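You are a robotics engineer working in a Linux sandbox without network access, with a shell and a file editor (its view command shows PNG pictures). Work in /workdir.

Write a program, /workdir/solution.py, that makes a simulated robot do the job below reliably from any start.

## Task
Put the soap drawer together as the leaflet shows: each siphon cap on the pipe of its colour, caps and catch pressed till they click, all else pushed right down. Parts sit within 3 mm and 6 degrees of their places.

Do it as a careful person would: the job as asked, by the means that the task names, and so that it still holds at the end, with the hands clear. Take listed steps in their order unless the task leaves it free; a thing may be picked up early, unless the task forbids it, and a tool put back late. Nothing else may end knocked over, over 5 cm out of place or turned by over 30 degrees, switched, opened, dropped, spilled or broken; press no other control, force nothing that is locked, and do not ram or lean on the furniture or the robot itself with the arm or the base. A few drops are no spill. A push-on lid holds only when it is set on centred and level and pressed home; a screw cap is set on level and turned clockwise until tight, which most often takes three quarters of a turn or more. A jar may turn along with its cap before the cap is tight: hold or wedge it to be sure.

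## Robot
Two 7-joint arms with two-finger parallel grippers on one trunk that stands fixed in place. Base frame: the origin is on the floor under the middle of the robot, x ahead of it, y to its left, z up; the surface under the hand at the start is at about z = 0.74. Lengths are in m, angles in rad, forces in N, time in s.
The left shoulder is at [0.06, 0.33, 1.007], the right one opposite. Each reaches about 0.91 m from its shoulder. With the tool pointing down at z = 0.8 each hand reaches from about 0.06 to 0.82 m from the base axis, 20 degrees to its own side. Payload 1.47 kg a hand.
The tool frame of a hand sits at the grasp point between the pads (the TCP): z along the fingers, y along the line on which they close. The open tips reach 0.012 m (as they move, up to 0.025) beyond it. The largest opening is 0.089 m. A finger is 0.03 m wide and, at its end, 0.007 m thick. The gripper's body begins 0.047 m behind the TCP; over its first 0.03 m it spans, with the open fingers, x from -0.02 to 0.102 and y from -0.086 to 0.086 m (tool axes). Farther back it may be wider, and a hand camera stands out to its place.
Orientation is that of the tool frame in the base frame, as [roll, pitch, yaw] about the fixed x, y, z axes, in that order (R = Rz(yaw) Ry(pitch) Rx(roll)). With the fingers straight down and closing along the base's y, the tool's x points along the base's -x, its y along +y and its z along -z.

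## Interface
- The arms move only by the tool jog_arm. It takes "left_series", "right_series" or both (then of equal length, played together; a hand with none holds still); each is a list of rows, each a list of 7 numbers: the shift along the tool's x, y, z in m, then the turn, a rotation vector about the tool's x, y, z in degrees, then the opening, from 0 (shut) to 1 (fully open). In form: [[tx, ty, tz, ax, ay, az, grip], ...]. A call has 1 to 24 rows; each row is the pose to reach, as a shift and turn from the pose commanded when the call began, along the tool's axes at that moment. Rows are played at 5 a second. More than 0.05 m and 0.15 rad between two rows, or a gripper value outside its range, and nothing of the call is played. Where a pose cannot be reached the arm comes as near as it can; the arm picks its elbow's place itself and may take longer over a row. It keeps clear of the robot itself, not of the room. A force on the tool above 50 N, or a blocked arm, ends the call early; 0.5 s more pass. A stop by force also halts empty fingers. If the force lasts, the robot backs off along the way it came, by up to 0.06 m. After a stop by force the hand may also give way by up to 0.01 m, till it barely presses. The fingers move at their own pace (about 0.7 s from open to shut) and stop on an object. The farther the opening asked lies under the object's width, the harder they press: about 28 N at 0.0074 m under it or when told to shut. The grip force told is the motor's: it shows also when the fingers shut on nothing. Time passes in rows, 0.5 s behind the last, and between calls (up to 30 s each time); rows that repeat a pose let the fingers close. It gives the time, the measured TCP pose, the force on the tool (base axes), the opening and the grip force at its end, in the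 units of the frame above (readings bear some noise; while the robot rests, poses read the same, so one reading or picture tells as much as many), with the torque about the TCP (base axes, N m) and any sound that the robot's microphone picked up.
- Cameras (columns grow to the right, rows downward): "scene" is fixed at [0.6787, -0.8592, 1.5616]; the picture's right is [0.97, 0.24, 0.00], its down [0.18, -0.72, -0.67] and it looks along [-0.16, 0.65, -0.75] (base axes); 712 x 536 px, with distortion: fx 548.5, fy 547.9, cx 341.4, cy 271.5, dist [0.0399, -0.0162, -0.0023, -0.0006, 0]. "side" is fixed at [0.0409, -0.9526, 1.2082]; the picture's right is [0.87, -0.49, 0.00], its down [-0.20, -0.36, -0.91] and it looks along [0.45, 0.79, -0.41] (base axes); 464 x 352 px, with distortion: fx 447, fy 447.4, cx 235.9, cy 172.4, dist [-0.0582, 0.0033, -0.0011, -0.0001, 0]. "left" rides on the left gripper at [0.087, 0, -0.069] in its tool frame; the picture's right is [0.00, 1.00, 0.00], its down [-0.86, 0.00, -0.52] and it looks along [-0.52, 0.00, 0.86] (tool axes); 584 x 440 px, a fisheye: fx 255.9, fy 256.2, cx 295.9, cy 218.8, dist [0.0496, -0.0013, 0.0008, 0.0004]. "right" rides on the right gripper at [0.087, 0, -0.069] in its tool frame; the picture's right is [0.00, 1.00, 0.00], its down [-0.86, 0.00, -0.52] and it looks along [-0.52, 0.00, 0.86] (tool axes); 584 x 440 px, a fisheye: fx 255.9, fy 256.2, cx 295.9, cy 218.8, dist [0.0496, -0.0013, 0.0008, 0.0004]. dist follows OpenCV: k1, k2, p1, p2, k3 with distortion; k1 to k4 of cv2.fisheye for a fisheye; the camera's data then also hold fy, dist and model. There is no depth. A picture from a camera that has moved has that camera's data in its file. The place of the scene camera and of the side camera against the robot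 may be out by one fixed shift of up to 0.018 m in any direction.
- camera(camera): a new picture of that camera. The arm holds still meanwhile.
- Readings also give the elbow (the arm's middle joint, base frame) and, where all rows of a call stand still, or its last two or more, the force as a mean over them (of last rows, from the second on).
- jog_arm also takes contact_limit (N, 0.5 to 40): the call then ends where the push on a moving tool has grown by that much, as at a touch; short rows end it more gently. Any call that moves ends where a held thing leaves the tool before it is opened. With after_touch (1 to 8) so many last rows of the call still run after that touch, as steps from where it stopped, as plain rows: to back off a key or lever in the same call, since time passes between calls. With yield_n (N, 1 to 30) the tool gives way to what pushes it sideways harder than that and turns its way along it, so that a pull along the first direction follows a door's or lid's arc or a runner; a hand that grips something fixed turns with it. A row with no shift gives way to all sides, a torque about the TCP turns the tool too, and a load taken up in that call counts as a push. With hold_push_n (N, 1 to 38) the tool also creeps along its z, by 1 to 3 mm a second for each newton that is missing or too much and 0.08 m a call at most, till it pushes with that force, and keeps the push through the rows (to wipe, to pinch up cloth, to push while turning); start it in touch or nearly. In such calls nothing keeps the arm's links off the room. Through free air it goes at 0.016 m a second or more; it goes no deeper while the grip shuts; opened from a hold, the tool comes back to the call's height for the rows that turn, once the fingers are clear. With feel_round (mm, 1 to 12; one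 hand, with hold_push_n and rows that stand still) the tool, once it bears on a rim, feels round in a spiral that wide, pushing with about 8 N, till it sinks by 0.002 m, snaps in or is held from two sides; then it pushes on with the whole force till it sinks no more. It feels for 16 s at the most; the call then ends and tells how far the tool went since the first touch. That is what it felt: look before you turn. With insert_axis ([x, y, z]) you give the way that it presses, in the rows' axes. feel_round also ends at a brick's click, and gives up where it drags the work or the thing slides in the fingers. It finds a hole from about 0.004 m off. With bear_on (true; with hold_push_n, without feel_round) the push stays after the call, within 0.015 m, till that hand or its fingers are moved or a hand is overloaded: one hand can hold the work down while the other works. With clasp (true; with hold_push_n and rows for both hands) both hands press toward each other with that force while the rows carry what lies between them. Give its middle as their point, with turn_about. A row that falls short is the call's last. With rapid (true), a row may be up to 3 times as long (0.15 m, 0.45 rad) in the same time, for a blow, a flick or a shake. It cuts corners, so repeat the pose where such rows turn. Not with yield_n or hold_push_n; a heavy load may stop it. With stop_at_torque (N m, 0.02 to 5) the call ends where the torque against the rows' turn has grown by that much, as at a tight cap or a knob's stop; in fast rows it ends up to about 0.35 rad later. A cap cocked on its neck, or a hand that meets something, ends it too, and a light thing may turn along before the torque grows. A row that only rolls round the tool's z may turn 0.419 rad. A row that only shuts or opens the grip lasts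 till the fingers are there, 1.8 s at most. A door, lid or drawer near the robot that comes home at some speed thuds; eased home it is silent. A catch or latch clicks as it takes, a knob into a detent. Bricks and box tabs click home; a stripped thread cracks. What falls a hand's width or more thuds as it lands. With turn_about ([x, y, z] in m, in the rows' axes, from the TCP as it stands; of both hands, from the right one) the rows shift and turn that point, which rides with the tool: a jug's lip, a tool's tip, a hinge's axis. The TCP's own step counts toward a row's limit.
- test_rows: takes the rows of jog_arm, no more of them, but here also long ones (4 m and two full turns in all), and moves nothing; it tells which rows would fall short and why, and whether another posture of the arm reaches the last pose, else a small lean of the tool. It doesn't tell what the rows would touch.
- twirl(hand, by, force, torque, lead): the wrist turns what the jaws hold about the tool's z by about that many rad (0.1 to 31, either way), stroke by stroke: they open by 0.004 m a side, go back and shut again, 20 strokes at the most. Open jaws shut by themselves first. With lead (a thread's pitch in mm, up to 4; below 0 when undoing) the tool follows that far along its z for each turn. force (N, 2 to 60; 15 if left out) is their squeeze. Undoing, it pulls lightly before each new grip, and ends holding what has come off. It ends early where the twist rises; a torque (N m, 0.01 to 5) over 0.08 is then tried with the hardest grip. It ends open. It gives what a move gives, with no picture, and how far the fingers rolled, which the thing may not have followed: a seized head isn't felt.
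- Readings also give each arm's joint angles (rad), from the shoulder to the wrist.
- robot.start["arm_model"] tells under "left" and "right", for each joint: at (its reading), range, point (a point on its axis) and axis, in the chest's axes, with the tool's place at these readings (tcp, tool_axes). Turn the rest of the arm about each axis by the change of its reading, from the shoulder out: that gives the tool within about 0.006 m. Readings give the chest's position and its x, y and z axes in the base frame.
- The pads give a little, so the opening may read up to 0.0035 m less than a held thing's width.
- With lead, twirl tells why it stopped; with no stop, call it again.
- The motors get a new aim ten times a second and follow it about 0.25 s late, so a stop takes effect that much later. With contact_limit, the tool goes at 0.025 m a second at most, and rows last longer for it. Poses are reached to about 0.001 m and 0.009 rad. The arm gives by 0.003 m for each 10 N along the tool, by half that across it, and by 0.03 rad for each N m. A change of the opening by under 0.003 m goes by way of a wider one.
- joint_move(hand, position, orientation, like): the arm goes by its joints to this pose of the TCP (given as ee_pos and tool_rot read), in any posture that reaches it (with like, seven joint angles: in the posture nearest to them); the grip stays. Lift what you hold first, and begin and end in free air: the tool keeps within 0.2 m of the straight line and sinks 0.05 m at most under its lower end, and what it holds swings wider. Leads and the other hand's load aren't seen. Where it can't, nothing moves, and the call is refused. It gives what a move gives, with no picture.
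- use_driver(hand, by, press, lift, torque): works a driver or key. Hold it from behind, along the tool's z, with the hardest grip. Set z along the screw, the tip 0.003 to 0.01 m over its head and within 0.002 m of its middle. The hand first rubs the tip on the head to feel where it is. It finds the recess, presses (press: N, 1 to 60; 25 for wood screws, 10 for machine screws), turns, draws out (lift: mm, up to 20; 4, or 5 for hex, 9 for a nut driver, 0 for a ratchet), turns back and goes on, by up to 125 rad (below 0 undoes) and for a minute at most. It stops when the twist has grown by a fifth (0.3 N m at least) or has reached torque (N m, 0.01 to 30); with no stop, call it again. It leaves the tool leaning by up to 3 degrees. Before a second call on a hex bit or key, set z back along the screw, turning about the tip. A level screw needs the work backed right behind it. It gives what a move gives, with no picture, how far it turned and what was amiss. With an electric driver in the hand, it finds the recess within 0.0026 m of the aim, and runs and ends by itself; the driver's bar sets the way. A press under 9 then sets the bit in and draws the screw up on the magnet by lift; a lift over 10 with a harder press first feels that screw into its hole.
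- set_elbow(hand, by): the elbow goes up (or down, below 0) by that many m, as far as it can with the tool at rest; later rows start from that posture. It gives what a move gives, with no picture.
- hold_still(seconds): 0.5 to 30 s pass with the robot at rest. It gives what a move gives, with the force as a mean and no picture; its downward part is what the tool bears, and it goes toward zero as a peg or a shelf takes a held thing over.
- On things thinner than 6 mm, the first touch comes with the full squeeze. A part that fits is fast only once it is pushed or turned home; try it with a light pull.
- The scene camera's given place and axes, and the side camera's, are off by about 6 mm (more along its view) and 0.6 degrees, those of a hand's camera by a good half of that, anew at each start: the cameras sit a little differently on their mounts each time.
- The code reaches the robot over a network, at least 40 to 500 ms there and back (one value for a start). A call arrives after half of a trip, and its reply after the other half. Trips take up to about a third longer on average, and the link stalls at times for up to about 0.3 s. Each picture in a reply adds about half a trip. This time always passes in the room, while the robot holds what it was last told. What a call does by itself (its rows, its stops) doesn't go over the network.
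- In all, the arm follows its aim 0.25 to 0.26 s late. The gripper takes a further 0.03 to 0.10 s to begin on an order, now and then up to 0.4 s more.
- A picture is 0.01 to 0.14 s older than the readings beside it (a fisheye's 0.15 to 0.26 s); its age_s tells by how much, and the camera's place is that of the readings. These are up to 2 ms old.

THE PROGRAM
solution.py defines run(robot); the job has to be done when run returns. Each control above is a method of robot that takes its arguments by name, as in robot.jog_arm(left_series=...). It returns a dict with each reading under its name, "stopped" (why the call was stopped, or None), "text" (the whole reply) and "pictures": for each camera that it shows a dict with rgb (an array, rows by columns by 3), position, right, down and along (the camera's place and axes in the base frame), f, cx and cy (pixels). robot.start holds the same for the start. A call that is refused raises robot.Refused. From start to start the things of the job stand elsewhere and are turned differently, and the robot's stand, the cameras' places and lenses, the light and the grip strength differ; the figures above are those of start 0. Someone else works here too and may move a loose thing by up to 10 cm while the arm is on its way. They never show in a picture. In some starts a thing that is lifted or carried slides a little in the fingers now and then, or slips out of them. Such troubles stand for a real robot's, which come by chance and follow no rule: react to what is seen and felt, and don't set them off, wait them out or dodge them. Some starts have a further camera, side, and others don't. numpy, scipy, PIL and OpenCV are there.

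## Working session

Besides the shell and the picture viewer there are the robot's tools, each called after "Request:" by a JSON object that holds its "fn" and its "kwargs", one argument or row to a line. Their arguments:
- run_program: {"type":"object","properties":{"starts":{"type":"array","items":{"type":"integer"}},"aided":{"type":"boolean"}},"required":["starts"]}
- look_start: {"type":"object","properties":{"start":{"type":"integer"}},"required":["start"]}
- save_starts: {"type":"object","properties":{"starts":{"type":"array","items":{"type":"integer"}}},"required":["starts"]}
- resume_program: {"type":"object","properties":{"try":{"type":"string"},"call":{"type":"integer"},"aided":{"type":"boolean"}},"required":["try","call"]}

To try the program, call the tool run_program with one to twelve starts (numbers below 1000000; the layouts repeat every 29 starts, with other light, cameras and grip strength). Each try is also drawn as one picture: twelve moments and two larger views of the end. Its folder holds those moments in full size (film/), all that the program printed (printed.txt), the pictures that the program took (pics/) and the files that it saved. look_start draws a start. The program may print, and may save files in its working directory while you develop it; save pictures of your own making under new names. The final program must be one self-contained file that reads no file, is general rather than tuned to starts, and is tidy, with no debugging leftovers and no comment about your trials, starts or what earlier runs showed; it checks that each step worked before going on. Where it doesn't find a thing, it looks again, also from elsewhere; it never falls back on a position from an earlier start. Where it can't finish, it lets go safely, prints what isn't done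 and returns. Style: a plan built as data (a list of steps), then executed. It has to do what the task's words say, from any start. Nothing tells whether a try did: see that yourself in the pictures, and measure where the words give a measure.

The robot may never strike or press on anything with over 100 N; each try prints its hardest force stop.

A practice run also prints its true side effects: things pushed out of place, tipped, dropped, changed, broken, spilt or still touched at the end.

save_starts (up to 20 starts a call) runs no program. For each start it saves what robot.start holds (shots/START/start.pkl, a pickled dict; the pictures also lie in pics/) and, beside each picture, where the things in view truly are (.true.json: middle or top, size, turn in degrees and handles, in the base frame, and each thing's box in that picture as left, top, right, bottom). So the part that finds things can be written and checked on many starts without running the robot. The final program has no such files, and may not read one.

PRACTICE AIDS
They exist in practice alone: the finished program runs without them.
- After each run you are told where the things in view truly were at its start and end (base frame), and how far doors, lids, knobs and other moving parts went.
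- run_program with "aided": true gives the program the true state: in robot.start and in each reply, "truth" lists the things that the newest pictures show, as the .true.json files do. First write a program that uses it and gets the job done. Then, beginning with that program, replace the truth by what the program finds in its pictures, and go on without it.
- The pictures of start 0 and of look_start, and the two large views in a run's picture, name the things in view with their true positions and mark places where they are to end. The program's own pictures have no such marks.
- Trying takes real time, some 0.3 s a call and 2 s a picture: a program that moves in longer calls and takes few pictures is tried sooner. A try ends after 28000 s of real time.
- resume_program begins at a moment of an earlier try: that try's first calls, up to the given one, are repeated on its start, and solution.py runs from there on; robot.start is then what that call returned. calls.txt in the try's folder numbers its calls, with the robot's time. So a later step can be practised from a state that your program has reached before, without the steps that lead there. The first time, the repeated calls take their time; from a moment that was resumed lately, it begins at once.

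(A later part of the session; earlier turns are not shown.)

```bash
cd /workdir && cat src/90_act* src/70_look*
```

```text
# ---------------------------------------------------------------- handling things

HOVER = 0.064
DISTRUST = 0.4  # added to the cost of a grasp each time that it fails
TOUCH, DRAG, PUSHES = 5.0, 14.0, (10.0, 15.0, 21.0, 28.0)


def draw_back(hand, distance=BACK_OFF):
    hand.follow(glide(hand.frame, backed(hand.frame, distance), 0.006))


def lift(hand, height):
    hand.follow(glide(hand.frame, shifted(hand.frame, height * Z), 0.009))


def seize(cell, kind, stand, views, squarely=True):
    """Comes up to a thing, makes sure by one more look that it is still there, and shuts the fingers on it."""
    hand, giver, before = stand.hand, cell.holder(kind), cell.where(kind)
    hand.asked = stand.opening
    stand.grasp.cost += DISTRUST
    travel(cell, hand, backed(stand.tool, BACK_OFF), aside=not giver)
    view = picture(cell, hand)
    alone = measured(cell, kind, [view])
    if alone is None:
        raise Trouble(f"the {kind.name} is no longer where it was seen")
    moved = np.linalg.norm(carry(alone.frame - before, kind.shape.middle)) > 0.006
    if moved or not remeasure(cell, kind, [view] + views):
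        cell.note(kind, alone.frame)
    thing = cell.where(kind) @ inverse(before) @ stand.thing
    if kind.fold > 2:
        thing[:3, :3] = turn(swing_between(stand.thing[:3, 2], thing[:3, 2])) @ stand.thing[:3, :3]
    tool = thing @ stand.grasp.frame
    if gap(tool, stand.tool)[0] > 0.005 or gap(tool, stand.tool)[1] > 0.12:
        raise Trouble(f"the {kind.name} has moved")
    hand.trim(backed(tool, 0.03), 0.0007)
    if hand.feel(tool, TOUCH) or gap(hand.frame, tool)[0] < 0.003:
        hand.trim(tool, 0.0007)
        hand.set_opening(0)
        width = stand.grasp.width if squarely else hand.opening
        if max(SHUT, width - 0.005) < hand.opening < width + 0.003:
            hand.load = Load(kind, Grasp(inverse(thing) @ hand.frame, width), doubtful=not squarely)
            stand.grasp.cost -= DISTRUST
            return
        hand.set_opening(stand.opening)
    draw_back(hand)
    raise Trouble(f"the fingers did not get hold of the {kind.name}")


def take(cell, kind, pick, views, squarely=True):
    seize(cell, kind, pick, views, squarely)
    lift(pick.hand, 0.04)


def let_go(cell, hand, opening):
    cell.release(hand)
    hand.set_opening(opening)
    draw_back(hand)


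def put_down(cell, place):
    hand = place.hand
    travel(cell, hand, shifted(place.tool, 0.04 * Z))
    hand.feel(shifted(place.tool, -0.006 * Z), TOUCH / 2, 0.002)
    let_go(cell, hand, max(place.opening, hand.opening + 0.004))


def watch(cell, hand):
    """Pictures of a held thing, by its own hand's camera and, each time from somewhere new, by the other's."""
    own = picture(cell, hand)
    other = look_at(cell, [cell.other(hand)], hand.load.kind, hand.held(), 0.2, [own, *cell.watched[-2:]])
    cell.watched += [other] * bool(other)
    return [own] + [other] * bool(other)


def hand_over(cell, giver, taker):
    """Passes a thing on in the air, once the pictures show that it is held as was thought."""
    kind, grasp = giver.load.kind, giver.load.grasp
    travel(cell, giver, taker.thing @ grasp.frame)
    views = watch(cell, giver) + watch(cell, giver)[1:]
    if not remeasure(cell, kind, views, turned=True):
        giver.load.doubtful = True
        raise Trouble(f"the {kind.name} was not seen in the hand")
    if gap(grasp.frame, giver.load.grasp.frame)[1] > 0.15 or gap(grasp.frame, giver.load.grasp.frame)[0] > 0.02:
        return
    seize(cell, kind, Stand(taker.hand, taker.grasp, giver.held(), taker.opening), views[1:])
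    let_go(cell, giver, grasp.width + 0.012)
    park(cell, giver)
    cell.watched.clear()


def slide(cell, kind, pick, tool):
    """Slides a thing over the table by as much as the tool's frame lies from the pick."""
    seize(cell, kind, pick, [], squarely=False)
    pick.hand.feel(shifted(pick.hand.frame, (tool - pick.tool)[:3, 3]), DRAG, 0.005)
    let_go(cell, pick.hand, pick.opening)
    locate(cell, kind)


def push_home(hand, step, height):
    """Pushes harder and harder until the part clicks, or is down by the given measure of its height."""
    for force in PUSHES if step.clicks else PUSHES[:2]:
        hand.push(force)
        if hand.clicked if step.clicks else height() < 0.001:
            break
    hand.push(1.0, 5)


def insert(cell, step, place):
    """Lines a held part up over its place, feels it in and pushes it home; true if it clicked."""
    hand, seat = place.hand, inverse(cell.at[SHELL]) @ place.thing

    def aim(height):
        return cell.at[SHELL] @ pose(height * Z) @ seat @ hand.load.grasp.frame

    def height():
        return hand.held()[2, 3] - TABLE - seat[2, 3]

    travel(cell, hand, aim(HOVER - seat[2, 3]))
    hand.clicked = False
    for attempt in range(3):
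        if not relate(cell, step.kind, watch(cell, hand)) and attempt < 2:
            continue
        if gap(aim(0), place.tool)[0] > 0.012 or gap(aim(0), place.tool)[1] > 0.1:
            return False
        hand.trim(aim(height()), 0.001)
        if hand.feel(aim(step.entry + 0.003), TOUCH):
            hand.trim(aim(step.entry + 0.003), 0.0003, step.lever)
            hand.feel(aim(-0.002), TOUCH, 0.002)
        if abs(height() - step.entry) < 0.005:
            hand.push(PUSHES[0], 2, feel_round=3)
        if height() < step.entry - 0.005:
            push_home(hand, step, height)
            reached = cell.at[SHELL] @ pose(max(0.0, height()) * Z) @ seat
            let_go(cell, hand, place.opening)
            cell.note(step.kind, reached)
            return hand.clicked
        lift(hand, max(0.006, HOVER - seat[2, 3] - height()))
    hand.load.doubtful = True
    raise Trouble(f"the {step.kind.name} would not go in")


def press(cell, step):
    """Presses a part home with the shut fingers; true if it clicked or was felt to be right down."""
    goal, above = cell.at[SHELL] @ step.place, max(0.0, misplacement(cell, step)[1])
    stand = next(iter(all_stands(cell, step.kind, goal, grasps_of(step.kind, True), (0,))), None)
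    if stand is None:
        raise Trouble(f"no hand gets at the {step.kind.name} to press it")
    hand = stand.hand
    hand.asked, hand.clicked = 0.0, False

    def height():
        return hand.frame[2, 3] - stand.tool[2, 3]

    travel(cell, hand, shifted(stand.tool, (above + 0.03) * Z))
    hand.trim(shifted(stand.tool, (above + 0.008) * Z), 0.0007)
    if not hand.feel(shifted(stand.tool, -0.005 * Z), TOUCH, 0.002):
        push_home(hand, step, height)
    down = abs(height()) < 0.0013
    lift(hand, 0.04)
    return hand.clicked or down


def misplacement(cell, step):
    return step.kind.difference(cell.at[step.kind], cell.at[SHELL] @ step.place)


def inspect(cell, step):
    """Looks at a part in the shell from two sides, and at the shell; gives the views if they show the part there."""
    views, hands = [], nearest_hands(cell, cell.at[step.kind][:3, 3])
    for kind, distance in ((step.kind, 0.17), (step.kind, 0.17), (SHELL, 0.22))[:3 if step.kind is PANEL else 2]:
        views += filter(None, [look_at(cell, hands, kind, cell.at[kind], distance, views)])
    return relate(cell, step.kind, views) and views

# ---------------------------------------------------------------- looking

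SEEN, CLEARLY_SEEN = 0.22, 0.36
SURVEY_SPOTS = ((0.52, 0.06), (0.72, 0.1), (0.72, 0.4), (0.5, 0.38))
SEARCH_ROUNDS = ((0, 1), (0.14, 0.3), (0.3, 0.3), (0.14, 0.3), (np.inf, 1), (0.14, 0.3), (0.14, SEEN), (0.14, SEEN))


def picture(cell, hand):
    reply = cell.robot.camera(camera=hand.side)
    return View(reply["pictures"][hand.side], hand.lens, Boxes.joined([hand.boxes(), cell.other(hand).body()]))


def looking(hand, point, distance, heading, lean):
    """The tool frame from which the camera sees the point, a little above the fingers."""
    rotation = turn(heading * Z) @ turn(lean * Y) @ DOWN
    return pose(point - rotation @ carry(hand.camera, [0, -0.12 * distance, distance]), rotation)


def viewpoints(cell, hand, kind, frame, distance, earlier):
    """Free tool frames to look at a thing from: first those near at hand that show much of it, and anew."""
    middle, other = carry(frame, kind.shape.middle), cell.other(hand)
    tools = [looking(hand, middle, distance, heading, lean) for heading in np.arange(16) * np.pi / 8
             for lean in (0.5, 0.25, 0.0, -0.25, -0.5, -0.75)]
    busy = Boxes.joined([whole_arm(other).at(pose(-drop * Z)) for drop in (0, 0.06) if other.load])
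    things = cell.things()
    screens = Boxes.joined([cell.screens(kind)] + [other.body()] * bool(other.load))
    choices = []
    for tool, joints, fine in zip(tools, *hand.chain.solve(tools)):
        boxes = outfit(hand).at(tool)
        if not fine or hand.chain.slack(tool) < 0 or boxes.lowest() < SAFE_HEIGHT or room(boxes, things) < 0.02:
            continue
        if Boxes.joined([boxes, hand.chain.links(joints)]).clearance(busy, 0.05) < 0.03:
            continue
        eye = (tool @ hand.camera)[:3, 3]
        index, outline = kind.shape.edges_from(carry(inverse(frame), eye))
        points = carry(frame, kind.shape.points[index[outline]])
        shown = ~Boxes.joined([screens, boxes]).hide(eye, points)
        if shown.mean() > 0.15:
            spread = np.linalg.eigvalsh(np.cov(unit(points[shown] - eye).T))[1:].prod() ** 0.25
            sight = unit(eye - middle)
            news = min([np.linalg.norm(np.cross(sight, unit(view.frame[:3, 3] - middle))) for view in earlier]
                       + [0.8, 0.3 + abs(sight @ other.frame[:3, 1]) if cell.holder(kind) else 1])
            choices.append((np.log(shown.mean() * spread * (news + 0.05)) - 0.07 * effort(hand, tool, joints), tool))
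    return [tool for _, tool in sorted(choices, key=lambda choice: -choice[0])]


def look_at(cell, hands, kind, frame, distance, earlier):
    """A picture of a thing by the first of the hands that gets to a viewpoint, or None."""
    for hand in hands:
        for tool in [tool for extra in (0, 0.05, 0.12) for tool in
                     viewpoints(cell, hand, kind, frame, distance + extra, earlier)[:2]][:2]:
            with contextlib.suppress(NoWay):
                travel(cell, hand, tool, aside=not cell.other(hand).load)
                return picture(cell, hand)
    return None


def nearest_hands(cell, point):
    return sorted(cell.hands, key=lambda hand: np.linalg.norm(hand.chain.shoulder - point) + bool(hand.load))


def survey(cell):
    """Pictures of the whole table, straight down from high above."""
    views, rotation = [], turn(np.pi * Z) @ turn(0.54 * Y) @ DOWN
    for hand in (hand for hand in cell.hands if not hand.load):
        park(cell, cell.other(hand))
        hand.asked = IDLE_OPENING
        for x, y in SURVEY_SPOTS:
            eye = hand.outward * y + [x, 0, TABLE + 0.41]
            travel(cell, hand, pose(eye - rotation @ hand.camera[:3, 3], rotation))
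            views.append(picture(cell, hand))
    return views


def search(cell, kind, views, within=np.inf, upright=False):
    """The best fit of a thing anywhere so near its last known place, or None."""
    near, white = carry(cell.at.get(kind, np.eye(4)), kind.shape.middle), kind.shape.colour == "white"
    others = {other: frame for other, frame in cell.at.items() if other is not kind}
    walls = [other.shape.boxes.at(frame).grown(0.005) for other, frame in others.items() if other in (SHELL, PANEL)]
    floors = cell.ground.floors(others, near, within, kind in (DIVIDER, PANEL) and not upright)
    blockers, best = Boxes.joined([cell.screens(kind)] + walls * white), None
    for rests in [rests_of(kind)[:1]] if upright or kind in (SHELL, RACK) else [rests_of(kind), leanings_of(kind)]:
        if rests and (best is None or best.score < CLEARLY_SEEN + 0.04):
            fits = [best, identify(kind, rests, views, floors, blockers, not white)]
            best = max(filter(None, fits), key=lambda fit: fit.score, default=None)
    return best


def calibrate(cell):
    """Learns how the two cameras really sit, from pictures of the shell from several sides."""
    views = []
    for hand in cell.hands[::-1]:
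        own = []
        for _ in range(4):
            own += filter(None, [look_at(cell, [hand], SHELL, cell.at[SHELL], 0.22, own)])
        views += own
    fit = settled(SHELL, cell.at[SHELL], cell.screens(SHELL))
    former = [(hand.lens.twist, hand.lens.weight) for hand in cell.hands]
    adjust([fit], views, WIDE, calibrate=True)
    if fit.score < CLEARLY_SEEN:
        for hand, (twist_before, weight) in zip(cell.hands, former):
            hand.lens.twist, hand.lens.weight = twist_before, weight
        raise Trouble("the shell was not seen clearly")
    cell.note(SHELL, fit.frame)


def take_stock(cell):
    """Finds the table, the shell and then every other thing."""
    cell.at.clear()
    views = survey(cell)
    cell.ground = Ground(views)
    shell = search(cell, SHELL, views[:4])
    if shell is None:
        raise Trouble("the shell was not found")
    cell.note(SHELL, shell.frame)
    calibrate(cell)
    for kind in (RACK, PANEL, BLUE_CAP, YELLOW_CAP, SIEVE, CUP, COVER, CATCH, ORANGE, GREEN, DIVIDER):
        for upright in (False,) if kind in (CATCH, DIVIDER) else (True, False):
            fit = search(cell, kind, views, upright=upright)
            if fit and fit.score > SEEN:
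                cell.note(kind, fit.frame)
                break


def refit(cell, kind, views, frame):
    """The best fit of a resting thing that starts from the frame."""
    return best_fit(lambda start: settled(kind, start, cell.screens(kind)), [frame], views)


def locate(cell, kind):
    """Looks closely at a thing till a fresh search finds nothing better, each time farther round; gives the views."""
    def belief(fit):
        return fit.score * (1 - doubt_of_rest(kind.shape, fit.frame, fit.blockers)) if fit else 0.0

    views = []
    for within, enough in SEARCH_ROUNDS:
        fit = None
        if kind in cell.at:
            hands = nearest_hands(cell, cell.at[kind][:3, 3])
            distance = 0.3 if 0.2 < within < np.inf else 0.22 if kind is SHELL else 0.17
            views += filter(None, [look_at(cell, hands, kind, cell.at[kind], distance, views[-2:])])
            fit = right_way_round(kind, refit(cell, kind, views[-2:], cell.at[kind]), views[-2:])
            if fit.score > SEEN:
                cell.note(kind, fit.frame)
            if fit.score > CLEARLY_SEEN and kind is SHELL:
                return views[-2:]
        if within == np.inf or kind not in cell.at:
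            views, within = survey(cell) + views[-4:], np.inf
        found = within and search(cell, kind, views, within)
        rival = found and max(found, refit(cell, kind, views[-2:], found.frame), key=belief)
        agreed = fit and rival and (np.abs(kind.difference(fit.frame, rival.frame)) < (0.003, 0.003, 0.12)).all()
        if not agreed and belief(rival) > max(SEEN, belief(fit) + 0.05):
            cell.note(kind, rival.frame)
        elif fit and fit.score > enough:
            return views[-2:]
    raise Trouble(f"the {kind.name} was not found")


def regauge(cell, hand, views):
    """The best fit of a held thing: as it was taken or, where that is clearly better, slid between the pads."""
    kind, screens = hand.load.kind, cell.screens(hand.load.kind)
    contact = hand.frame @ pose(Z * (tip_reach(hand.load.grasp.width) - 0.007))

    def pinched(shift, swing, frame):
        play = leeway(frame, hand.frame[:3, :3], (shift, 0.0007, shift), (0.015, swing, 0.015))
        return Fit(kind.shape, frame, play, screens)

    fit = best_fit(functools.partial(pinched, 0.001, 0.008), [hand.held()], views, steady=hand.lens)
    slides = [(0, 0, 0)] + [(x, z, swing) for x in (-0.008, 0, 0.008) for z in (0, 0.008)
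                            for swing in (-0.4, -0.2, 0, 0.2, 0.4) if fit.score < CLEARLY_SEEN + 0.15]
    starts = [contact @ twist([x, 0, z, 0, swing, 0]) @ inverse(contact) @ hand.held() for x, z, swing in slides]
    slid = best_fit(functools.partial(pinched, 0.005, 0.1), starts, views, [FAR], hand.lens)
    return slid if slid.score > fit.score + 0.03 + min(0.12, 0.5 * gap(slid.frame, fit.frame)[1]) else fit


def measured(cell, kind, views, turned=False):
    """The fit of a thing, held or at rest; None if the pictures do not show it about where it was taken to be."""
    hand = cell.holder(kind)
    fit = regauge(cell, hand, views) if hand else refit(cell, kind, views, cell.at[kind])
    fit = right_way_round(kind, fit, views) if turned else fit
    return fit if fit.score > SEEN else None


def remeasure(cell, kind, views, turned=False):
    """Sets a thing's frame right by the pictures; false if they do not show it there."""
    fit = measured(cell, kind, views, turned)
    if fit:
        cell.note(kind, fit.frame)
    return bool(fit)


def relate(cell, kind, views):
    """Sets a part's frame and the shell's right against each other; false if the pictures do not show the part."""
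    if not remeasure(cell, SHELL, views):
        locate(cell, SHELL)
        raise Trouble("the shell had to be found again")
    hand = cell.holder(kind)
    part, shell = measured(cell, kind, views, turned=bool(hand)), settled(SHELL, cell.at[SHELL], cell.screens(SHELL))
    if part:
        adjust([shell, part], [view.loosened(hand and hand.lens) for view in views], FAR[1:], calibrate=True)
        cell.note(SHELL, shell.frame)
        cell.note(kind, part.frame)
    return bool(part)
```

```bash
cd /workdir && cat src/00_head* src/60_cell* src/50_arm*
```

```text
"""Puts the soap drawer together as its leaflet shows, with two arms and their hand cameras.

Every thing on the table is known by its form. Its place is found by fitting that form to the
hand cameras' pictures; grasps, viewpoints and paths are then chosen by reach and clearance.
"""

import contextlib
import copy
import functools
import itertools
from dataclasses import dataclass

import cv2
import numpy as np
from scipy.ndimage import label, map_coordinates, maximum_filter1d, minimum_filter1d
from scipy.spatial import ConvexHull
from scipy.spatial.transform import Rotation

# ---------------------------------------------------------------- the cell: what is where, and how to get about

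SAFE_HEIGHT = TABLE + 0.078
FRESH_POSTURES = ((0, -0.22, 0, 2.12, 0, 1.24), (0, 0.33, 0, 1.46, 0, 1.35))


class Trouble(Exception):
    """Something did not go as meant; the step goes on from what is then seen."""


class NoWay(Trouble):
    """A hand cannot get to where it was sent."""


@dataclass(eq=False)
class Grasp:
    """The tool's frame in a thing's own, the width between the pads, and how poor a hold that is."""
    frame: np.ndarray
    width: float
    cost: float = 0.0


@dataclass
class Load:
    """What a hand holds and how; a doubtful load is set down, to be taken afresh."""
    kind: Kind
    grasp: Grasp
    doubtful: bool = False


class Cell:
    """The two hands and all that is known of the table."""

    def __init__(self, robot):
        self.robot = robot
        self.hands = [Hand(robot, side, self.order) for side in ("left", "right")]
        self.at, self.fitted, self.watched, self.ground = {}, [], [], None

    def order(self, control, **arguments):
        """Works one of the robot's controls and takes down the readings; a slip ends what was going on."""
        reply = getattr(self.robot, control)(**arguments)
        for hand in self.hands:
            hand.read(reply)
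        for hand in self.hands:
            if hand.load and (hand.opening < SHUT or f"({hand.side} hand): the held thing left" in str(reply["stopped"])):
                raise Trouble(f"the {self.release(hand, fallen=True).name} slipped out of the fingers")
        return reply

    def release(self, hand, fallen=False):
        """Takes down that a hand holds its load no longer: that stays where it is, or has fallen straight down."""
        kind, frame, hand.load = hand.load.kind, hand.held(), None
        if fallen and not self.holder(kind):
            frame = shifted(frame, Z * (TABLE + 0.004 - carry(frame, kind.shape.corners)[:, 2].min()))
        self.note(kind, frame)
        return kind

    def other(self, hand):
        return self.hands[hand is self.hands[0]]

    def holder(self, kind):
        return next((hand for hand in self.hands if hand.load and hand.load.kind is kind), None)

    def where(self, kind):
        return self.holder(kind).held() if self.holder(kind) else self.at[kind]

    def note(self, kind, frame):
        """Takes down where a thing is; what is in the shell goes along with it."""
        if hand := self.holder(kind):
            hand.load.grasp = Grasp(inverse(frame) @ hand.frame, hand.load.grasp.width)
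        for part in self.contents() if kind is SHELL and kind in self.at else ():
            self.at[part] = frame @ inverse(self.at[SHELL]) @ self.at[part]
        self.at[kind] = frame

    def contents(self):
        """The parts that are fitted to the shell or lie in it."""
        inside = [kind for kind, frame in self.at.items() if kind is not SHELL and (
            np.abs(carry(inverse(self.at[SHELL]) @ frame, kind.shape.middle)[:2]) < (0.078, 0.118)).all()]
        return list(dict.fromkeys(self.fitted + inside))

    def things(self, *without):
        """Boxes round all that is not in a hand."""
        return Boxes.joined([kind.shape.boxes.at(frame) for kind, frame in self.at.items()
                             if kind not in without and not self.holder(kind)]
                            + ([self.ground.back_row] if self.ground else []))

    def screens(self, kind):
        """Boxes round the others, which may hide the thing from a camera or prop it up."""
        return Boxes.joined([other.shape.boxes.at(self.where(other)) for other in self.at if other is not kind])


def room(boxes, obstacles, far=0.03):
    """The least gap between the boxes and the table or the obstacles."""
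    above = boxes.lowest() - TABLE
    return above if above < 0 else min(above, boxes.clearance(obstacles, far))


def outfit(hand):
    """The hand and what it holds, in the tool's frame."""
    boxes = [hand_boxes(round(opening, 3)) for opening in {hand.opening, hand.opening if hand.load else hand.asked}]
    return Boxes.joined(boxes + ([hand.load.kind.shape.boxes.at(inverse(hand.load.grasp.frame))] if hand.load else []))


def whole_arm(hand):
    return Boxes.joined([outfit(hand).at(hand.frame), hand.chain.links(hand.joints)])


def backed(tool, distance):
    return tool @ pose(-distance * Z)


def effort(hand, frame, joints):
    """Roughly the seconds it takes to get to a frame."""
    swing = np.linalg.norm(swing_between(hand.frame[:3, 2], frame[:3, 2]))
    return max(gap(hand.frame, frame)[0] / 0.2, np.hypot(swing, joints[6] - hand.joints[6]) / 0.7)


def raised(hand, frame, height, slant=0.0):
    """The frame lifted to at least that height, and drawn in by the slant or as the arm's reach calls for."""
    rise = max(0.0, height - frame[2, 3])
    lifted = shifted(frame, rise * Z)
    short = min(0.0, hand.chain.slack(frame)) - hand.chain.slack(lifted)
    return shifted(lifted, unit((hand.chain.shoulder - frame[:3, 3]) * [1, 1, 0]) * max(slant * rise, 1.2 * short))


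def route(hand, target, height, slant, spin):
    """Up to a height, across and down again, with a pause at each corner."""
    up, over = raised(hand, hand.frame, height, slant), raised(hand, target, height, slant)
    rise = glide(hand.frame, up) + [up] if gap(hand.frame, up)[0] > 0.001 else []
    fall = [over] + glide(over, target) if gap(over, target)[0] > 0.001 else []
    return rise + glide(up, over, spin=spin) + fall


def clear_paths(hand, target, obstacles):
    """Paths to the target that keep clear of the obstacles and cross the table at a safe height."""
    chain, moving = hand.chain, outfit(hand)
    ends = [(frame, room(moving.at(frame), obstacles), moving.at(frame).lowest()) for frame in (hand.frame, target)]

    def clear(frame, widening):
        boxes, wide, low = moving.at(frame), 0.02, SAFE_HEIGHT
        for end, gap_there, lowest in ends:
            wide = min(wide, min(gap_there, 0.8 * gap_there) - 0.002 + widening * gap(frame, end)[0])
            low = min(low, lowest - 0.004 + np.linalg.norm((frame - end)[:2, 3]) + 0.1 * gap(frame, end)[1])
        return boxes.lowest() >= low and room(boxes, obstacles) >= wide

    joints, roll = chain.solve(target)[0][0], roll_between(hand.frame, target)
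    wanted = (np.sign(chain.axes[6] @ chain.tool[:3, 2]) * (joints[6] - hand.joints[6])
              + (joints[0] - hand.joints[0]) * chain.axes[0] @ target[:3, 2])
    heights = TABLE + np.arange(0.1, 0.42, 0.03)
    heights = [0.0, *heights[heights > min(hand.frame[2, 3], target[2, 3]) + 0.01]]
    spins = sorted((roll, roll - np.copysign(2 * np.pi, roll)), key=lambda spin: abs(spin - wanted))
    for spin, (slant, widening) in itertools.product(spins, ((0, 0.15), (0.35, 0.1), (0, 0.01))):
        paths = (route(hand, target, height, slant, spin) for height in heights)
        clear_ones = (path for path in paths if all(clear(frame, widening) for frame in path))
        yield from itertools.islice(clear_ones, 0, 1 if slant or widening < 0.1 else 5, 2)


def travel(cell, hand, target, aside=True):
    """Takes a hand to a frame through free air; with `aside` the other hand makes way if need be."""
    other = cell.other(hand)
    there = Boxes.joined([outfit(hand).at(target), hand.chain.links(hand.chain.solve(target)[0][0])])
    if aside and there.clearance(whole_arm(other), 0.05) < 0.04:
        park(cell, other)
    for attempt in range(3):
        obstacles = Boxes.joined([cell.things(), whole_arm(other).grown(0.005)])
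        path = next(filter(hand.reaches_along, clear_paths(hand, target, obstacles)), None)
        if path and hand.follow(path) and (abs(hand.joints[0]) < 2.8 or attempt == 2):
            return
        if aside and attempt == 0 and not is_parked(other):
            park(cell, other)
        elif attempt < 2:
            unwind(cell, hand, target)
    raise NoWay(f"the {hand.side} hand found no way")


def swing_toward(cell, hand, posture):
    """Moves an arm by its joints to a posture or, if the robot finds no way, part of the way; gives the share."""
    for share in (1.0, 0.6, 0.35, 0.2):
        like = hand.joints + share * (posture - hand.joints)
        frame = hand.chain.forward(like[None])[0][0]
        if outfit(hand).at(frame).lowest() > SAFE_HEIGHT + 0.05:
            with contextlib.suppress(cell.robot.Refused):
                cell.order("joint_move", hand=hand.side, position=frame[:3, 3].tolist(), like=like.tolist(),
                           orientation=Rotation.from_matrix(frame[:3, :3]).as_euler("xyz").tolist())
                return share
    return 0.0


def unwind(cell, hand, target):
    """Brings an arm into a fresh posture, high above its own side of the table, with the wrist set for the target."""
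    postures = np.c_[FRESH_POSTURES, np.full(2, hand.chain.solve(target)[0][0, 6].clip(-2.8, 2.8))]
    hand.follow(glide(hand.frame, raised(hand, hand.frame, TABLE + 0.3)))
    upright = turn(swing_between(hand.frame[:3, 2], -Z)) @ hand.frame[:3, :3]
    hand.follow(glide(hand.frame, pose(hand.chain.forward(postures)[0][:, :3, 3].mean(0), upright)))
    with contextlib.suppress(cell.robot.Refused):
        cell.order("set_elbow", hand=hand.side, by=0.3)
    for posture in postures:
        for _ in range(4):
            if not 0 < swing_toward(cell, hand, posture) < 1:
                break


def parking_spot(hand):
    return hand.outward * 0.46 + [0.38, 0, TABLE + 0.25]


def is_parked(hand):
    return np.linalg.norm(hand.frame[:3, 3] - parking_spot(hand)) < 0.03


def park(cell, hand):
    """Takes a hand out to its own side, clear of the work."""
    if not is_parked(hand):
        frames = [pose(parking_spot(hand), turn(heading * Z) @ DOWN) for heading in np.arange(12) * np.pi / 6]
        choices = [(effort(hand, frame, joints) + 0.5 * abs(joints[6]), k) for k, (frame, joints, fine)
                   in enumerate(zip(frames, *hand.chain.solve(frames))) if fine]
        travel(cell, hand, frames[min(choices)[1]], aside=False)

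# ---------------------------------------------------------------- the arms

SHUT, IDLE_OPENING, FULL_OPENING = 0.0012, 0.012, 0.089
DOWN = np.diag([-1.0, 1.0, -1.0])


def tip_reach(opening):
    """How far the finger tips stand beyond the TCP; they swing forward as they shut."""
    return np.sqrt(0.055 ** 2 - (opening / 2 - 0.009) ** 2) - 0.03


@functools.lru_cache(None)
def hand_boxes(opening):
    """The gripper, its camera and the wrist in the tool's frame."""
    tip, side = tip_reach(opening) * 1000, opening * 500
    spans = [[span(18), span(40), (-47, tip - 42)], [(-26, 36), span(53), (-150, -45)],
             [(-62, -26), span(35), (-118, -72)], [(36, 116), span(24), (-102, -54)],
             [span(44), span(44), (-290, -150)]]
    for s in (-1, 1):
        spans += [[span(15), (s * side, s * (side + 7)), (tip - 42, tip)],
                  [span(10), (s * side, s * (side + 13.5)), (tip - 45, tip - 7)],
                  [span(17), (s * (side + 2), s * (side + 26)), (tip - 55, tip - 36)],
                  [span(17), (s * (side + 2), s * (side + 50)), (-85, tip - 55)]]
    return Boxes.spanning(np.array(spans) / 1000)


class Chain:
    """An arm's kinematics, for many postures at once."""

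    def __init__(self, start, side):
        model = start["arm_model"][side]
        chest = pose(start["chest position"], np.transpose(start["chest axes"]))
        self.zero, self.range = np.array(model["at"]), np.array(model["range"])
        self.points, self.axes = carry(chest, model["point"]), unit(np.array(model["axis"]) @ chest[:3, :3].T)
        self.tool = chest @ pose(model["tcp"], Rotation.from_matrix(np.transpose(model["tool_axes"])).as_matrix())
        self.shoulder = self.points[0]
        self.limits = self.range + [0.15, -0.15]
        self.limits[3, 0] = 0.72

    def forward(self, joints):
        """The tool frames, and each joint's point and axis."""
        frames, points, axes = np.tile(np.eye(4), (len(joints), 1, 1)), [], []
        for point, axis, angle in zip(self.points, self.axes, (joints - self.zero).T):
            points.append(frames[:, :3, :3] @ point + frames[:, :3, 3])
            axes.append(frames[:, :3, :3] @ axis)
            step = np.tile(np.eye(4), (len(joints), 1, 1))
            step[:, :3, :3] = Rotation.from_rotvec(angle[:, None] * axis).as_matrix()
            step[:, :3, 3] = point - step[:, :3, :3] @ point
            frames = frames @ step
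        return frames @ self.tool, np.stack(points, 1), np.stack(axes, 1)

    def slack(self, frames):
        """How much farther than these tool frames the arm could comfortably stretch."""
        wrist = frames[..., :3, 3] - 0.247 * frames[..., :3, 2] - self.shoulder
        along = (wrist * frames[..., :3, 2]).sum(-1)
        aside = np.sqrt(np.maximum((wrist ** 2).sum(-1) - along ** 2, 0))
        return 0.632 - np.hypot(along, aside - 0.076)

    def solve(self, frames):
        """Elbow-up postures for the tool frames, and which of them are well within the joints' ranges."""
        frames = np.asarray(frames).reshape(-1, 4, 4)
        if not len(frames):
            return np.zeros((0, 7)), np.zeros(0, bool)
        wrist = frames[:, :3, 3] - 0.247 * frames[:, :3, 2] - self.shoulder
        rest = np.tile([0.0, 0.2, 0.0, 1.4, 0.0, 1.2, 0.0], (len(frames), 1))
        ahead = self.forward(rest[:1])[1][0, 5] - self.shoulder
        bearing = np.arctan2(wrist[:, 1], wrist[:, 0]) - np.arctan2(ahead[1], ahead[0])
        rest[:, 0] = np.sign(self.axes[0, 2]) * wrapped(bearing)
        joints = rest.copy()
        for k in range(22):
            reached, points, axes = self.forward(joints)
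            swing = turn_of(frames[:, :3, :3] @ reached[:, :3, :3].transpose(0, 2, 1))
            if k == 0:
                joints[:, 6] = (swing * axes[:, 6]).sum(1)
                continue
            error = np.c_[frames[:, :3, 3] - reached[:, :3, 3], 0.3 * swing]
            slopes = np.concatenate([np.cross(axes, reached[:, None, :3, 3] - points), 0.3 * axes], 2)
            normal = slopes.transpose(0, 2, 1) @ slopes + 1e-4 * np.eye(6)
            step = (slopes @ np.linalg.solve(normal, error[..., None]))[..., 0]
            joints += step * np.minimum(1, 0.4 / (np.abs(step).max(1, keepdims=True) + 1e-9))
            joints[:, :6] = joints[:, :6].clip(*self.limits[:6].T)
        joints[:, 6] = wrapped(joints[:, 6])
        return joints, (np.linalg.norm(error, axis=1) < 0.002) & (np.abs(joints[:, 6]) < 2.85)

    def links(self, joints):
        """Boxes round the upper arm, the forearm and the wrist."""
        frames, points, _ = self.forward(np.array([joints], float))
        line = [*points[0, [1, 3, 5]], carry(frames[0], -0.2 * Z)]
        middles, axes, halves = [], [], []
        for start, end in zip(line, line[1:]):
            along = unit(end - start)
            aside = unit(np.cross(along, Z + 0.01 * X))
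            middles.append((start + end) / 2)
            axes.append(np.c_[along, aside, np.cross(along, aside)])
            halves.append([np.linalg.norm(end - start) / 2 + 0.04, 0.05, 0.05])
        return Boxes(np.array(middles), np.array(axes), np.array(halves))


def glide(start, end, stride=0.045, spin=None):
    """Frames a row apart on a straight line; the tool's z swings the short way while it rolls by `spin`."""
    swing = swing_between(start[:3, 2], end[:3, 2])
    if spin is None:
        spin = roll_between(start, end)
    way = end[:3, 3] - start[:3, 3]
    count = int(np.ceil(max(np.linalg.norm(way) / stride, np.hypot(np.linalg.norm(swing), spin) / 0.14, 1e-6)))
    return [pose(start[:3, 3] + share * way, turn(share * swing) @ start[:3, :3] @ turn(share * spin * Z))
            for share in np.arange(1, count + 1) / count]


class Hand:
    """One arm with its gripper and camera: its newest readings and its plain moves."""

    def __init__(self, robot, side, order):
        self.robot, self.side, self.order = robot, side, order
        self.chain, self.lens = Chain(robot.start, side), Lens()
        self.outward = Y if side == "left" else -Y
        self.read(robot.start)
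        self.asked = self.opening
        self.camera = inverse(self.frame) @ camera_frame(robot.start["pictures"][side])
        self.load, self.clicked = None, False

    def read(self, reply):
        side = self.side
        self.frame = pose(reply[f"{side}_ee_pos"], Rotation.from_euler("xyz", reply[f"{side}_tool_rot"]).as_matrix())
        self.force, self.joints = np.array(reply[f"{side}_force"]), np.array(reply[f"{side}_joint angles"])
        self.opening = float(np.clip(reply[f"{side}_opening"], 0, FULL_OPENING))

    def boxes(self):
        return hand_boxes(round(self.opening, 3)).at(self.frame)

    def body(self):
        return Boxes.joined([self.boxes(), self.chain.links(self.joints)])

    def held(self):
        return self.frame @ inverse(self.load.grasp.frame)

    def rows(self, base, frames):
        moves = [twist_of(inverse(base) @ frame) for frame in frames]
        for before, move in zip(moves, moves[1:]):
            other_way = move[3:] - 2 * np.pi * unit(move[3:])
            move[3:] = min(move[3:], other_way, key=lambda spin: np.linalg.norm(spin - before[3:]))
        return {f"{self.side}_series": [[*move[:3].tolist(), *np.degrees(move[3:]).tolist(),
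                                         min(1.0, self.asked / FULL_OPENING)] for move in moves]}

    def play(self, frames, **options):
        """Leads the tool through the frames; false where it was stopped, other than for a slip already known."""
        base, calls = self.frame, -(-len(frames) // 24)
        for chunk in np.array_split(np.array(frames), calls):
            reply = self.order("jog_arm", **self.rows(base, chunk), **options)
            self.clicked |= any(sound in str(reply.get("heard")) for sound in ("snap", "click"))
            if "left the tool" in str(reply["stopped"]):
                return self.play(frames, **options)
            if reply["stopped"]:
                return False
            base = chunk[-1]
        return True

    def rest(self, rows=1):
        return self.play([self.frame] * rows)

    def follow(self, frames):
        """Plays a path and waits for the arm; true if it has come to the path's end."""
        if not self.play(frames + frames[-1:]):
            return False
        for _ in range(4):
            before = self.frame
            if gap(before, frames[-1])[0] < 0.005 or not self.rest() or gap(before, self.frame)[0] < 0.0005:
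                break
        distance, angle = gap(self.frame, frames[-1])
        return distance < 0.012 and angle < 0.06

    def trim(self, target, within=0.0004, lever=0.05):
        """Works off what the arm's play leaves between the tool and a frame close by."""
        for attempt in range(6):
            distance, angle = gap(self.frame, target)
            if max(distance, angle * lever) < within * (1 + 0.25 * attempt):
                break
            self.play(glide(self.frame, between(self.frame, target, 1.0 if distance > 0.0015 else 0.7)))

    def feel(self, target, limit, stride=0.004):
        """Goes straight and slowly to the target; false if it met a push of `limit` on the way."""
        return self.play(glide(self.frame, target, stride), contact_limit=limit)

    def push(self, force, rows=6, **options):
        """Bears straight down with that force."""
        self.play([self.frame] * rows, hold_push_n=force, insert_axis=(-self.frame[2, :3]).tolist(), **options)

    def set_opening(self, opening):
        self.asked = float(np.clip(opening, 0, FULL_OPENING))
        self.rest(2)

    def reaches_along(self, frames):
        """Whether the robot itself expects to follow these frames from its present posture."""
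        picks = np.unique(np.linspace(0, len(frames) - 1, min(len(frames), 24)).round().astype(int))
        reply = self.robot.test_rows(**self.rows(self.frame, [frames[k] for k in picks]))
        return f"{self.side} hand would fall short" not in reply
```

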